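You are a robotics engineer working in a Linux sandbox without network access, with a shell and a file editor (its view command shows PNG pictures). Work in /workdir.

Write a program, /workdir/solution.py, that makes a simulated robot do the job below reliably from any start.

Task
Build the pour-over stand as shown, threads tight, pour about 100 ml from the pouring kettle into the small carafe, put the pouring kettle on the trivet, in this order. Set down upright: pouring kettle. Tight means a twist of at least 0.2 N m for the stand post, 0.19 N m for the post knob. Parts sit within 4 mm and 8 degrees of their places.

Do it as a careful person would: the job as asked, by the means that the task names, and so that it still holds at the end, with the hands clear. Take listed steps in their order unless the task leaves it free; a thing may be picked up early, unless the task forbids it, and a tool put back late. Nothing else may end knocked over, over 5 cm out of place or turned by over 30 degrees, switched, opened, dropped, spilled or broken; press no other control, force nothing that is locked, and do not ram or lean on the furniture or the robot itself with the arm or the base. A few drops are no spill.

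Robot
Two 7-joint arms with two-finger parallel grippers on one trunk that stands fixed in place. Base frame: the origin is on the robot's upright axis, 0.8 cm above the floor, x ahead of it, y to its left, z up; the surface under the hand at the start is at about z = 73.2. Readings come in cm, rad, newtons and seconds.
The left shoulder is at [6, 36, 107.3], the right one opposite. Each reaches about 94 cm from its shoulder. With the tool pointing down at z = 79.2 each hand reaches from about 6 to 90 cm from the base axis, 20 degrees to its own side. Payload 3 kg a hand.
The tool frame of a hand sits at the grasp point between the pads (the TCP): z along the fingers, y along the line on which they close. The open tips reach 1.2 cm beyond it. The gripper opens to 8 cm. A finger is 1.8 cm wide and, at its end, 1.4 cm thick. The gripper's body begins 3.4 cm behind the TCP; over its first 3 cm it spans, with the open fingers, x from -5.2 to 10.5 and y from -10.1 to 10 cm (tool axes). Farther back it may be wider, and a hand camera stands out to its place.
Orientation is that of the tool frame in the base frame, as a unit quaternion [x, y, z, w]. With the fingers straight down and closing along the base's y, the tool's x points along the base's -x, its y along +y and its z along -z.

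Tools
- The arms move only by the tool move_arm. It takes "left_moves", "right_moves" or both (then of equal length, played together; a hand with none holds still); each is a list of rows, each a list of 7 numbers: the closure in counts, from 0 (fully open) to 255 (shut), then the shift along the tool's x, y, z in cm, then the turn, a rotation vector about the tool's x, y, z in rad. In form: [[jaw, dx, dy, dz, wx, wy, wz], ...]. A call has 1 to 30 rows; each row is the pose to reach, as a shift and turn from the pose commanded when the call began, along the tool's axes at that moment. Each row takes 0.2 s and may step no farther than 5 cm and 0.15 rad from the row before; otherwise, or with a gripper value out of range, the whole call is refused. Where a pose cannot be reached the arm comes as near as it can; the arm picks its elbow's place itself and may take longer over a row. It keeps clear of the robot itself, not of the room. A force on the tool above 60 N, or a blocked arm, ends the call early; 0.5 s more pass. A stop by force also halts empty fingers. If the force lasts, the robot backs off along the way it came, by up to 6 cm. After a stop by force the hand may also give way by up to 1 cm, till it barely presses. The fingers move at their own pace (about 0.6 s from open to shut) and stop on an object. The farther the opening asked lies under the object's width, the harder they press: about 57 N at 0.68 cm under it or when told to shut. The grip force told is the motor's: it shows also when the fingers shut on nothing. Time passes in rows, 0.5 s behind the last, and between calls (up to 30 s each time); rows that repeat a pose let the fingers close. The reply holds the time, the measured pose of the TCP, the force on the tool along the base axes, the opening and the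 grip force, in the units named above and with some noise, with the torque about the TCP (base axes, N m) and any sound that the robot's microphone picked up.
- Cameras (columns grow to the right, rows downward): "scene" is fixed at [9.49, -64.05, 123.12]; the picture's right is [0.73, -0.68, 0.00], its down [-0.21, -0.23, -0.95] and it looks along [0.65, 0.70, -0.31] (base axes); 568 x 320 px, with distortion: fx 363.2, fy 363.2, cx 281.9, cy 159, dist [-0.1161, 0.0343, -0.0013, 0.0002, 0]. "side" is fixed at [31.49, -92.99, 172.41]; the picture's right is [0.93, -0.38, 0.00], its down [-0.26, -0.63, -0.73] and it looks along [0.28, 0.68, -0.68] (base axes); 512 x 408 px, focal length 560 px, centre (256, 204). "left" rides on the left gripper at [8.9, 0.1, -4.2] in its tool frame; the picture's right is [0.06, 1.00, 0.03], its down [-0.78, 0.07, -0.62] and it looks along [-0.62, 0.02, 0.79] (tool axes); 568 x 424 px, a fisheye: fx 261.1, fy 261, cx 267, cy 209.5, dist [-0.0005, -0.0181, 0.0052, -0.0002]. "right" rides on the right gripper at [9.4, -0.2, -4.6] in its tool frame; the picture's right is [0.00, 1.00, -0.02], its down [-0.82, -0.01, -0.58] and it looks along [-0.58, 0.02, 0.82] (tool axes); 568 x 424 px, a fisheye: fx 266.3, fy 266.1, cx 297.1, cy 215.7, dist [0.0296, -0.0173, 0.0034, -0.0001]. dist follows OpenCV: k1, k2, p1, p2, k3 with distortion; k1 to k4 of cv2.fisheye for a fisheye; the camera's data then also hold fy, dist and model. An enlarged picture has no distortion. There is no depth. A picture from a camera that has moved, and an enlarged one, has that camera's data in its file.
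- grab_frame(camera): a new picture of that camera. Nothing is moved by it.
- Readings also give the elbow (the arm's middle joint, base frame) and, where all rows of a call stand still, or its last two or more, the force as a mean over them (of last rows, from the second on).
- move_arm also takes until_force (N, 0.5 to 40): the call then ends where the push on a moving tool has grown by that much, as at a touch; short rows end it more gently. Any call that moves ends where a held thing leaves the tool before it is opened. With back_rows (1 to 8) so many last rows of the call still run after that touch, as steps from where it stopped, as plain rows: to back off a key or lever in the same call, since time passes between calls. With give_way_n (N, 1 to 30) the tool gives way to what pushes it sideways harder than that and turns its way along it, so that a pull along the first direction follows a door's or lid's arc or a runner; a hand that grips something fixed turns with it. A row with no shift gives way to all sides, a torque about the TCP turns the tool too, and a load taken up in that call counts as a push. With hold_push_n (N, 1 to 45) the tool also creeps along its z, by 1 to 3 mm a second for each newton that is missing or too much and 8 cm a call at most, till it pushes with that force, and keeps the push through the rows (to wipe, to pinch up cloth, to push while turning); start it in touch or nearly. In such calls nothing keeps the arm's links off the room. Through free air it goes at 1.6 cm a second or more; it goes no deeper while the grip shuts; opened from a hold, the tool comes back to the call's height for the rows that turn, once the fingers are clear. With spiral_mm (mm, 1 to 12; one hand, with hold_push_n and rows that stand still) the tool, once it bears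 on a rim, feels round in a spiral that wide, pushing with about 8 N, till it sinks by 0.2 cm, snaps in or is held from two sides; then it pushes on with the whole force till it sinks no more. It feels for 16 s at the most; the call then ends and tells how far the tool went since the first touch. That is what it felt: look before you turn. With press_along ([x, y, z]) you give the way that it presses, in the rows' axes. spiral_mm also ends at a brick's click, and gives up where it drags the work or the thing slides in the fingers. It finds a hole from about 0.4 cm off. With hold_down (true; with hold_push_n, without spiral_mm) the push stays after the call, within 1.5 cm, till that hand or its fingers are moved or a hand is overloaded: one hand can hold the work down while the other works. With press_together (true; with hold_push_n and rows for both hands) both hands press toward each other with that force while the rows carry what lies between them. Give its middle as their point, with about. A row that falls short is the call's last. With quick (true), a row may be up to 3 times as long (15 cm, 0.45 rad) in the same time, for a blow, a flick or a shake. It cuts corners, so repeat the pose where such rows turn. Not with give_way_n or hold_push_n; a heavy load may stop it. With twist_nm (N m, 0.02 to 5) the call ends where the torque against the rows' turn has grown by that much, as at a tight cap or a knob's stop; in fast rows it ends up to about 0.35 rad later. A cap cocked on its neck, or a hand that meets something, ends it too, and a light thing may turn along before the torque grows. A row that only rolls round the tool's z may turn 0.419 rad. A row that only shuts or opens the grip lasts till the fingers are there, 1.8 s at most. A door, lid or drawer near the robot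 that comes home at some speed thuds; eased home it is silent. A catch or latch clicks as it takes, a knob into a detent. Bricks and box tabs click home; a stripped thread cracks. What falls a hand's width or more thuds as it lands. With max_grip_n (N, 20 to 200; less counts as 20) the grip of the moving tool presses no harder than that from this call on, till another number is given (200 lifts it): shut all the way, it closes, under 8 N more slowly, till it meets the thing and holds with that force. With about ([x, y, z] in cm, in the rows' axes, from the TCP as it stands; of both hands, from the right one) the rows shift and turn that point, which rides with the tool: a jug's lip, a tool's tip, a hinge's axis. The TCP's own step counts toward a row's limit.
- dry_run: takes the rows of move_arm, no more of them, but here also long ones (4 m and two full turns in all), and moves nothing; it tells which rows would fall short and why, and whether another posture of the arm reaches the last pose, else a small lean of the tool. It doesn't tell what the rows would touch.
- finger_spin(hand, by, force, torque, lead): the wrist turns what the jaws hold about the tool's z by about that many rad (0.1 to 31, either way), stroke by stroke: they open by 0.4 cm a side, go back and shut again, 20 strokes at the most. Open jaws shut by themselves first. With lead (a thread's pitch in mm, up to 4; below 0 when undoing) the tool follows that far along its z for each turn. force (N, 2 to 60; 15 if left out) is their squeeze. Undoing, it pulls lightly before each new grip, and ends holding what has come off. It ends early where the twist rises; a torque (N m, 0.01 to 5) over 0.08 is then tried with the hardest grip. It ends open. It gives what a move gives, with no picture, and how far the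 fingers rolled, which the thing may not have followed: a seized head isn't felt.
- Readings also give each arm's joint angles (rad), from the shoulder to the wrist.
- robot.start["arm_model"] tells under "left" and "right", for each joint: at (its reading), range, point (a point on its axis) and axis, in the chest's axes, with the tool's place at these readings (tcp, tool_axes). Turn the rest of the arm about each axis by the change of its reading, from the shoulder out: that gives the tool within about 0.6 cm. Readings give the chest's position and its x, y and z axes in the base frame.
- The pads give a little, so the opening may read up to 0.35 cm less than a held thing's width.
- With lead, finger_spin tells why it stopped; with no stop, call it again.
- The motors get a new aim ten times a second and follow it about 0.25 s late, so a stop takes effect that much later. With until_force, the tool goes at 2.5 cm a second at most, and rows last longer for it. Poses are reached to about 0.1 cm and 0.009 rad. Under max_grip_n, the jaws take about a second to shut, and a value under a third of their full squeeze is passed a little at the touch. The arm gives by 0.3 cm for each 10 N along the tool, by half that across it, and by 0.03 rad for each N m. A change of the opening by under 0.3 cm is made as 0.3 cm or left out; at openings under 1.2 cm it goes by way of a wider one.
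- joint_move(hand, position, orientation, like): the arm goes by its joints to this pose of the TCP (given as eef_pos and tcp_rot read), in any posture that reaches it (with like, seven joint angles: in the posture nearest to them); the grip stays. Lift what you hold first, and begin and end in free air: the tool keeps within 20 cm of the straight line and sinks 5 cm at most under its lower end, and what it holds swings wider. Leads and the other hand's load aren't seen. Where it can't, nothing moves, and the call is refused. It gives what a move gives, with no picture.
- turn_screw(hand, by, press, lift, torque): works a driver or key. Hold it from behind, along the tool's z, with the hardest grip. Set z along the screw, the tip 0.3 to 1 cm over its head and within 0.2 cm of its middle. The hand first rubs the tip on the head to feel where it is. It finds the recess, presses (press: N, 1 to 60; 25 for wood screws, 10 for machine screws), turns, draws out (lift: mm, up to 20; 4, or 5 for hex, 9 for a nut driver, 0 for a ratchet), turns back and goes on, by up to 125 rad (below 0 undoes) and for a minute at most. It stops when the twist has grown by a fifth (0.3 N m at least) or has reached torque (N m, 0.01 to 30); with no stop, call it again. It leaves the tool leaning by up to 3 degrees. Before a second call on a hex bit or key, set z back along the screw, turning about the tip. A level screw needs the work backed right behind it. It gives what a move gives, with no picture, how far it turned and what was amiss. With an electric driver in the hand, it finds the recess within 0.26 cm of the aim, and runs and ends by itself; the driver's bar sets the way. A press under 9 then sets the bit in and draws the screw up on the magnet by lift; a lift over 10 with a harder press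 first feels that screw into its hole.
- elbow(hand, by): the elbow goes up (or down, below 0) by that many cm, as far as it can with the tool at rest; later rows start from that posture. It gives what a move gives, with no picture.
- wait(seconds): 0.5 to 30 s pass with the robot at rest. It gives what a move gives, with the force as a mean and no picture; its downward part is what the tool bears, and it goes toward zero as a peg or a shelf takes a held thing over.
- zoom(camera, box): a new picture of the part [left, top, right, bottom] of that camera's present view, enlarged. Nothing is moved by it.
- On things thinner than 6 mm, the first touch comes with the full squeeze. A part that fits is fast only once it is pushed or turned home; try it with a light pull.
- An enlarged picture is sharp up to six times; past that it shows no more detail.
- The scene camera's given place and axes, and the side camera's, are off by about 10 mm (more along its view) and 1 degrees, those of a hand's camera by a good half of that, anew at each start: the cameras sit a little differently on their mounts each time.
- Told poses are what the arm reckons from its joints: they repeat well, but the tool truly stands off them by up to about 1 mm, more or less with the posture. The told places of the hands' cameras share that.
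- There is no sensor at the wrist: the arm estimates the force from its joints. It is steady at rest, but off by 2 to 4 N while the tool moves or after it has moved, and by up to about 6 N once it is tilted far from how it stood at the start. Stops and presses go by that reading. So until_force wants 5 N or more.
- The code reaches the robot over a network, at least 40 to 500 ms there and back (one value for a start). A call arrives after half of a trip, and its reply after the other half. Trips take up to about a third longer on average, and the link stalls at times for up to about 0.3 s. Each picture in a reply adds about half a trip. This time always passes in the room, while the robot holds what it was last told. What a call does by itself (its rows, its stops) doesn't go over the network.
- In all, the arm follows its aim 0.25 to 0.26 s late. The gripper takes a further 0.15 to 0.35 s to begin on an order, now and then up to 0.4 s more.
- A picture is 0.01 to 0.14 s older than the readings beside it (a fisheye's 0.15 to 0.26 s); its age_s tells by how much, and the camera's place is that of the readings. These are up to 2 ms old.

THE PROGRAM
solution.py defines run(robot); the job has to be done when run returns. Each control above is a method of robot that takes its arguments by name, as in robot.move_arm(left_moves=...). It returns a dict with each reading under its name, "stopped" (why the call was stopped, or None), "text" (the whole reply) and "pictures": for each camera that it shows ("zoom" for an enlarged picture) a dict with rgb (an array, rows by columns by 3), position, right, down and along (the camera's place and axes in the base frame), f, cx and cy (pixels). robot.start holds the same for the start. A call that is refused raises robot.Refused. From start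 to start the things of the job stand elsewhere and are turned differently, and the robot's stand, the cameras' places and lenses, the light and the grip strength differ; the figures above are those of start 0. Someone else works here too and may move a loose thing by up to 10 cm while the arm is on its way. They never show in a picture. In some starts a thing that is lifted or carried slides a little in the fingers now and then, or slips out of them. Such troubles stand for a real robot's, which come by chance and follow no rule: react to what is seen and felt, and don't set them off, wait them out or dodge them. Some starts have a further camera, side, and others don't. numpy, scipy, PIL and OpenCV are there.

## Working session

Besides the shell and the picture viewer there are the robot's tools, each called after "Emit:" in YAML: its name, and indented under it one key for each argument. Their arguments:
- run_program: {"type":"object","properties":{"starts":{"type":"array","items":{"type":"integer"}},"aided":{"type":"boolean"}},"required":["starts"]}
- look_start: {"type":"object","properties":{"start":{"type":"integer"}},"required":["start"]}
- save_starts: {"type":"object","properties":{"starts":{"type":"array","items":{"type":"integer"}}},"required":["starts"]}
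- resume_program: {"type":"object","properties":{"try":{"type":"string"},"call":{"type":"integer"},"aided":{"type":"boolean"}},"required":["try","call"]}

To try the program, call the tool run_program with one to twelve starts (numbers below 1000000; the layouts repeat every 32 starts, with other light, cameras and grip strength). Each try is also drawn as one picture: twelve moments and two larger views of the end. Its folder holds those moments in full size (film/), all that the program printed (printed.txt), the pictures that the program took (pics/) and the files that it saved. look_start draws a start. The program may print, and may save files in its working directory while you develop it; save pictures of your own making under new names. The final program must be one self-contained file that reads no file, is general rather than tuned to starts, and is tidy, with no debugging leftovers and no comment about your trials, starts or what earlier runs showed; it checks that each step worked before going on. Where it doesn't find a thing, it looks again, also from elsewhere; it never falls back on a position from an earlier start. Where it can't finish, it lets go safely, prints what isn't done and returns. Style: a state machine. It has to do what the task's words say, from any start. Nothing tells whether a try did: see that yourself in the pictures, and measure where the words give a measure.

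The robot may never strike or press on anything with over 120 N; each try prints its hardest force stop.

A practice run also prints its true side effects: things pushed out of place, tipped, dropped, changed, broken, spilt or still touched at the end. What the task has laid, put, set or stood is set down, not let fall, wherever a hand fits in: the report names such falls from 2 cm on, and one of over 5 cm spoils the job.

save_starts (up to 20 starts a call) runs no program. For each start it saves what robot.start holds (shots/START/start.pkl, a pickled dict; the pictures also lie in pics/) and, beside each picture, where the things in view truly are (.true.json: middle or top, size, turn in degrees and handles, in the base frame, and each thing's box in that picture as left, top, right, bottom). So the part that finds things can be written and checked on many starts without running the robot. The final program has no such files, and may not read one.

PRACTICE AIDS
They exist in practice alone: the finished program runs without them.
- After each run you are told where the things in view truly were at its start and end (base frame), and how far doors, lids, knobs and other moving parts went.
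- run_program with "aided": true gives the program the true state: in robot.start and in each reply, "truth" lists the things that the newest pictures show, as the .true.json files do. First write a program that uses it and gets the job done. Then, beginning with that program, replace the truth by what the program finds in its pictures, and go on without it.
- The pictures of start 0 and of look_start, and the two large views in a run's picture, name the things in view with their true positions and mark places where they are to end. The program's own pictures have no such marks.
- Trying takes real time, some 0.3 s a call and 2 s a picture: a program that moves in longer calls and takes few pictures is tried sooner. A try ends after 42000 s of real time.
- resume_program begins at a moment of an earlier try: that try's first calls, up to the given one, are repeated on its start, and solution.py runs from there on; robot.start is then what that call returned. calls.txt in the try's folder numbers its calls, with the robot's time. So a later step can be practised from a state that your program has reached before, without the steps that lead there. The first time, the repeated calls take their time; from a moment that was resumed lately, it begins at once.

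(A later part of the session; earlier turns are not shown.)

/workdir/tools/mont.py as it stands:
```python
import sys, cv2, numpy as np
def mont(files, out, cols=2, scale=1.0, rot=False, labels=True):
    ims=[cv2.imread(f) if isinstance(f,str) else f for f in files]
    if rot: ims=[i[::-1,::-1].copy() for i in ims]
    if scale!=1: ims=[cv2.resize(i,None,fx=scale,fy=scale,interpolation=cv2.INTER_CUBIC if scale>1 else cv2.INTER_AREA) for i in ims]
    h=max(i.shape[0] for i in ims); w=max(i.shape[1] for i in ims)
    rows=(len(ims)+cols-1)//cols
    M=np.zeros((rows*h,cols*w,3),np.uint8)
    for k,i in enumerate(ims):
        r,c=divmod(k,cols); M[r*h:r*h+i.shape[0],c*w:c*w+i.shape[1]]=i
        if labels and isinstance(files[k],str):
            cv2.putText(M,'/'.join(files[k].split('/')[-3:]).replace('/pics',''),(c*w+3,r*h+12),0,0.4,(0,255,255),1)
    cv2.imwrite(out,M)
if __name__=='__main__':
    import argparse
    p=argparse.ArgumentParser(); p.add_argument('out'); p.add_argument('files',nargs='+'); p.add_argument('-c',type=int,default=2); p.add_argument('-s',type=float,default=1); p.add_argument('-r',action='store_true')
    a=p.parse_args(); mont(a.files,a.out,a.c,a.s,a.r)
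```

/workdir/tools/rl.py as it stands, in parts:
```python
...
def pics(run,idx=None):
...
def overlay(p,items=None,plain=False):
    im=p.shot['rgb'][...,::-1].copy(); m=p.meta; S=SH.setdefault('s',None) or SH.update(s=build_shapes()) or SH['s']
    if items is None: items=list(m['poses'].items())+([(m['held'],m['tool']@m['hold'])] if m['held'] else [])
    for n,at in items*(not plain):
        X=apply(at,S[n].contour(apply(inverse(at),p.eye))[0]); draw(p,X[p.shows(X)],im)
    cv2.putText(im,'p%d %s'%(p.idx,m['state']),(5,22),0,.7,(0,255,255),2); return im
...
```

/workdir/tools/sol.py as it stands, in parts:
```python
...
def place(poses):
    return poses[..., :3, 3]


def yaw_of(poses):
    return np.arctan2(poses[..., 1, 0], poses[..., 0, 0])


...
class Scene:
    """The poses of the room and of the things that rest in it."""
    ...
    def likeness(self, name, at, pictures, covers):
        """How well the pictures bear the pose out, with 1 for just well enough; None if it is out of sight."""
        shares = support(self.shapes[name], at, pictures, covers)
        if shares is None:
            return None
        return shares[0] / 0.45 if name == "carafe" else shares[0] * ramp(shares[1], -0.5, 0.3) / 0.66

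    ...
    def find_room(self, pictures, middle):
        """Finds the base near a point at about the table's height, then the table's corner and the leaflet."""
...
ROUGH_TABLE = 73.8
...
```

```bash
cd /workdir && grep -n -i -A12 '"room"' src/c_things.py | head -60; grep -n -A25 "class Outline\|class Lines\|class Wire" src/b_shapes.py | head -60; ls tools; ls shots | tr '\n' ' '; cat src/z_dev.py
```

```text
36:        "room": Wire([[(0, -70, 0), (0, 0, 0)], [(0, 0, 0), (45, 0, 0)], [(8, 4.1, 16.9), (45, 4.1, 16.9)],
37-                      [(8, 4.1, 16.9), (8, 30, 16.9)]], 1.0),
38-        "leaflet": Wire([[(0, -21, 0.2), (0, 21, 0.2)], [(0, 21, 0.2), (14, 21, 26.4)],
39-                         [(0, -21, 0.2), (14, -21, 26.4)], [(14, -21, 26.4), (14, 21, 26.4)]], 1.0),
40-        "base": Shape((np.concatenate([base, recess]), BLACK),
41-                      (lathe([(0.47, BASE_TOP), (0.45, STUD_TOP), (0, STUD_TOP)], shift(STUD_X), 16), PLAIN)),
42-        "trivet": Shape((lathe([(0, 0), (5, 0), (5, 0.7), (0, TRIVET_TOP)], sides=64), BLACK)),
43-        "cork pad": Shape((lathe([(0, 0), (3, 0), (3, 1), (2.95, 1.4), (2.8, 1.4), (2.6, PAD_FLOOR),
44-                                  (0, PAD_FLOOR)]), WARM), fine=0.1),
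45-        "carafe": Shape((lathe([(0, 0), (2.5, 0), (3.28, 1.3), (3.33, 2.5), (3.34, 4.6), (3.0, 5.8), (2.47, 7.4),
46-                                (2.02, 9), (2.03, 10.3), (2.22, 11), (2.45, 11.85), (2.61, 11.89), (2.68, 12.08),
47-                                (2.61, 12.22), (2.47, 12.28), (2.33, 12.22), (2.3, 12.04), (1.73, 10.3)]
48-                               + CARAFE_INSIDE), GLASS)),
117:class Wire:
118-    """A thing known by a few straight edges only."""
119-
120-    def __init__(self, segments, spacing):
121-        start, end = np.swapaxes(np.array(segments, float), 0, 1)
122-        i, share = spread(np.ceil(norm(end - start) / spacing).astype(int))
123-        self.edges = start[i] + (end - start)[i] * share[:, None], unit(end - start)[i], np.full(len(i), spacing)
124-        self.hull = self.edges[0]
125-        self.middle = self.hull.mean(0)
126-
127-    def contour(self, eye):
128-        return self.edges
129-
130-    def patches(self, eye):
131-        return np.zeros((0, 3)), np.zeros(0, int)
ay2.py
ayaw.py
brief.py
bstop.py
build.py
calls.py
cgap.py
chk.py
cnt.py
ed.py
errstat.py
far.py
fingcal.py
fingmodel.py
fingmodel2.py
fingmodel3.py
holds.py
jump.py
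kgrasp.py
lev1.py
lev2.py
lev3.py
lev4.py
lev5.py
lint.py
mem.py
mont.py
neg.py
off1.py
off2.py
plan1.py
pourgap.py
prof.py
prof2.py
rect.py
rel.py
relt.py
rl.py
scr.py
showlog.py
siftba.py
sim.py
simk.py
slid2.py
slides.py
slips.py
sol.py
spir.py
stats.py
studfit.py
surv.py
t1.py
tags.py
top.py
tops.py
twists.py
via.py
vis1.py
vis2.py
vlib.py
why.py
wrap.py
yawt.py
0 1 10 11 12 13 14 15 2 3 4 5 6 7 8 9 # dev only: recorder, log and resume
import pickle, time, sys, os, traceback
np.set_printoptions(suppress=True, precision=2, linewidth=200)
TN = {'cork pad':'cork pad','carafe':'small carafe','brass arm':'brass arm','dripper':'cone dripper','post':'stand post','knob':'post knob','kettle':'pouring kettle','trivet':'trivet','base':'stand base'}
class D: log = None; rec = None; job = None; truth = {}; calls = 0; pic = -1; t = 0
def truth_error(name, at):
    t = D.truth.get(TN.get(name))
    return None if t is None else apply(at, D.job.scene.shapes[name].middle) - t['centre']
def dev(tag, **k):
    if D.log is None: return
    pickle.dump(('dev', tag, dict(k), D.pic), D.rec)
    if 'at' in k: k['err'] = truth_error(k['name'], k.pop('at'))
    print('   ', tag, 'p%d' % D.pic, *[f'{n}={np.round(v, 2) if isinstance(v, (float, np.ndarray, list)) else v}'.replace('name=', '') for n, v in k.items() if v is not None], file=D.log, flush=True)
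class Recorder:
    def __init__(s, robot): s.robot, s.start, s.Refused = robot, robot.start, robot.Refused
    def __getattr__(s, name):
        def call(**k):
            try: r = getattr(s.robot, name)(**k)
            except s.Refused as e: print('    REFUSED', name, e, file=D.log, flush=True); raise
            D.calls += 1; t0 = D.t; D.t = r.get('time_s', D.t); q = {a: b for a, b in r.items() if a != 'pictures'}
            for c, p in (r.get('pictures') or {}).items():
                D.pic += 1; D.truth = {t['name']: t for t in r.get('truth') or [] if 'centre' in t}
                h = D.job.hands[k['camera'] == 'right']; j = D.job
                pickle.dump(('pic', dict(p, rgb=cv2.imencode('.png', p['rgb'])[1]), dict(side=h.side, gap=h.gap, told=h.camera.told, mount=h.camera.mount, state=j.state.name, step=j.todo[:1], poses=dict(j.scene.poses), built=list(j.scene.built), held=j.hand.held, hold=j.hand.hold, tool=j.hand.tool, truth=D.truth), D.pic), D.rec)
            pickle.dump(('call', name, k, q), D.rec); D.rec.flush()
            odd = {a: b for a, b in q.items() if 'out of reach' in a or 'stops so far' in a or 'sound' in a or 'heard' in a or a == 'fingers rolled'}
            if name == 'joint_move':
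                e = abs(np.array(r[k['hand'] + '_joint angles']) - k['like']).max()
                if e > 0.25: odd['posture off'] = round(e, 2)
            if odd or (r.get('stopped') and 'as much as was asked' not in r['stopped'] and 'torque grew' not in r['stopped']): print('    !', name, k.get('by', ''), (r.get('stopped') or '')[:130], odd, file=D.log, flush=True)
            return r
        return call
def snapshot(job):
    return dict(job={k: v for k, v in vars(job).items() if k not in ('robot', 'scene', 'hands', 'planner', 'finger_pictures', 'hand', 'shunned', 'empty', 'state', 'advance')}, state=job.state.name, hand=job.hands.index(job.hand),
                scene={k: v for k, v in vars(job.scene).items() if k != 'shapes'}, hands=[({k: v for k, v in vars(h).items() if k not in ('robot', 'chain', 'camera', 'reply', 'other')}, h.camera.mount, None) for h in job.hands])
def restore(job, s):
    vars(job).update(s['job']); vars(job.scene).update(s['scene']); job.state = State[s['state']]; job.hand = job.hands[s['hand']]
    for h, (v, m, c) in zip(job.hands, s['hands']): vars(h).update(v); h.camera.mount = m
def records(run):
    with open(f'/workdir/runs/{run}/rec.pkl', 'rb') as f:
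        while True:
            try: yield pickle.load(f)
            except Exception: return
def run(robot):
    D.log, D.rec = open('log.txt', 'w'), open('rec.pkl', 'wb'); rb = Recorder(robot); snap = None; D.t = robot.start['time_s']
    if D.t > 0:
        for r in [r for run in OPT['resume'].split(',') for r in records(run) if r[0] in ('start', 'snap')]:
            if r[0] == 'start': rb.start = r[1]
            if r[0] == 'snap' and r[1] <= D.t + 0.05 and (snap is None or r[1] > snap[1]): snap = r
    pickle.dump(('start', rb.start), D.rec)
    job = D.job = Job(rb)
    if snap: restore(job, snap[2]); D.calls = snap[3]; [h.note(robot.start) for h in job.hands]
    advance = job.advance
    def traced():
        pickle.dump(('snap', D.t, snapshot(job), D.calls), D.rec)
        D.bad = getattr(D, 'bad', 0) + (job.state is State.RECOVER)
        if D.bad > int(OPT.get('bad', 5)) or D.t > 2600 or OPT.get('until', '').replace('-', ' ') in (job.state.name, *job.todo[:1]): job.todo = []; return State.END
        print(job.state.name, job.todo[:1], job.hand.side, 'via' * (job.stops is not None), 'call', D.calls, 't', D.t, 'cpu %.0f' % time.process_time(), 'cost %.1f' % getattr(job.planner, 'last_cost', 0), file=D.log, flush=True)
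        n = job.troubles; s = advance()
        return s
    job.advance = traced
    class Tee:
        def write(s, t): out.write(t); D.log.write(t)
        def flush(s): out.flush(); D.log.flush()
    out, sys.stdout = sys.stdout, Tee()
    if 'exp' in OPT: exec(open('/workdir/tmp/' + OPT['exp']).read(), globals()); job.run = lambda: exp(job)
    try: job.run(); print('poured %.0f' % job.poured, 'cpu %.0f' % time.process_time())
    except Exception: print(traceback.format_exc()[-900:])
    finally: sys.stdout = out; D.log.close(); D.rec.close()
```

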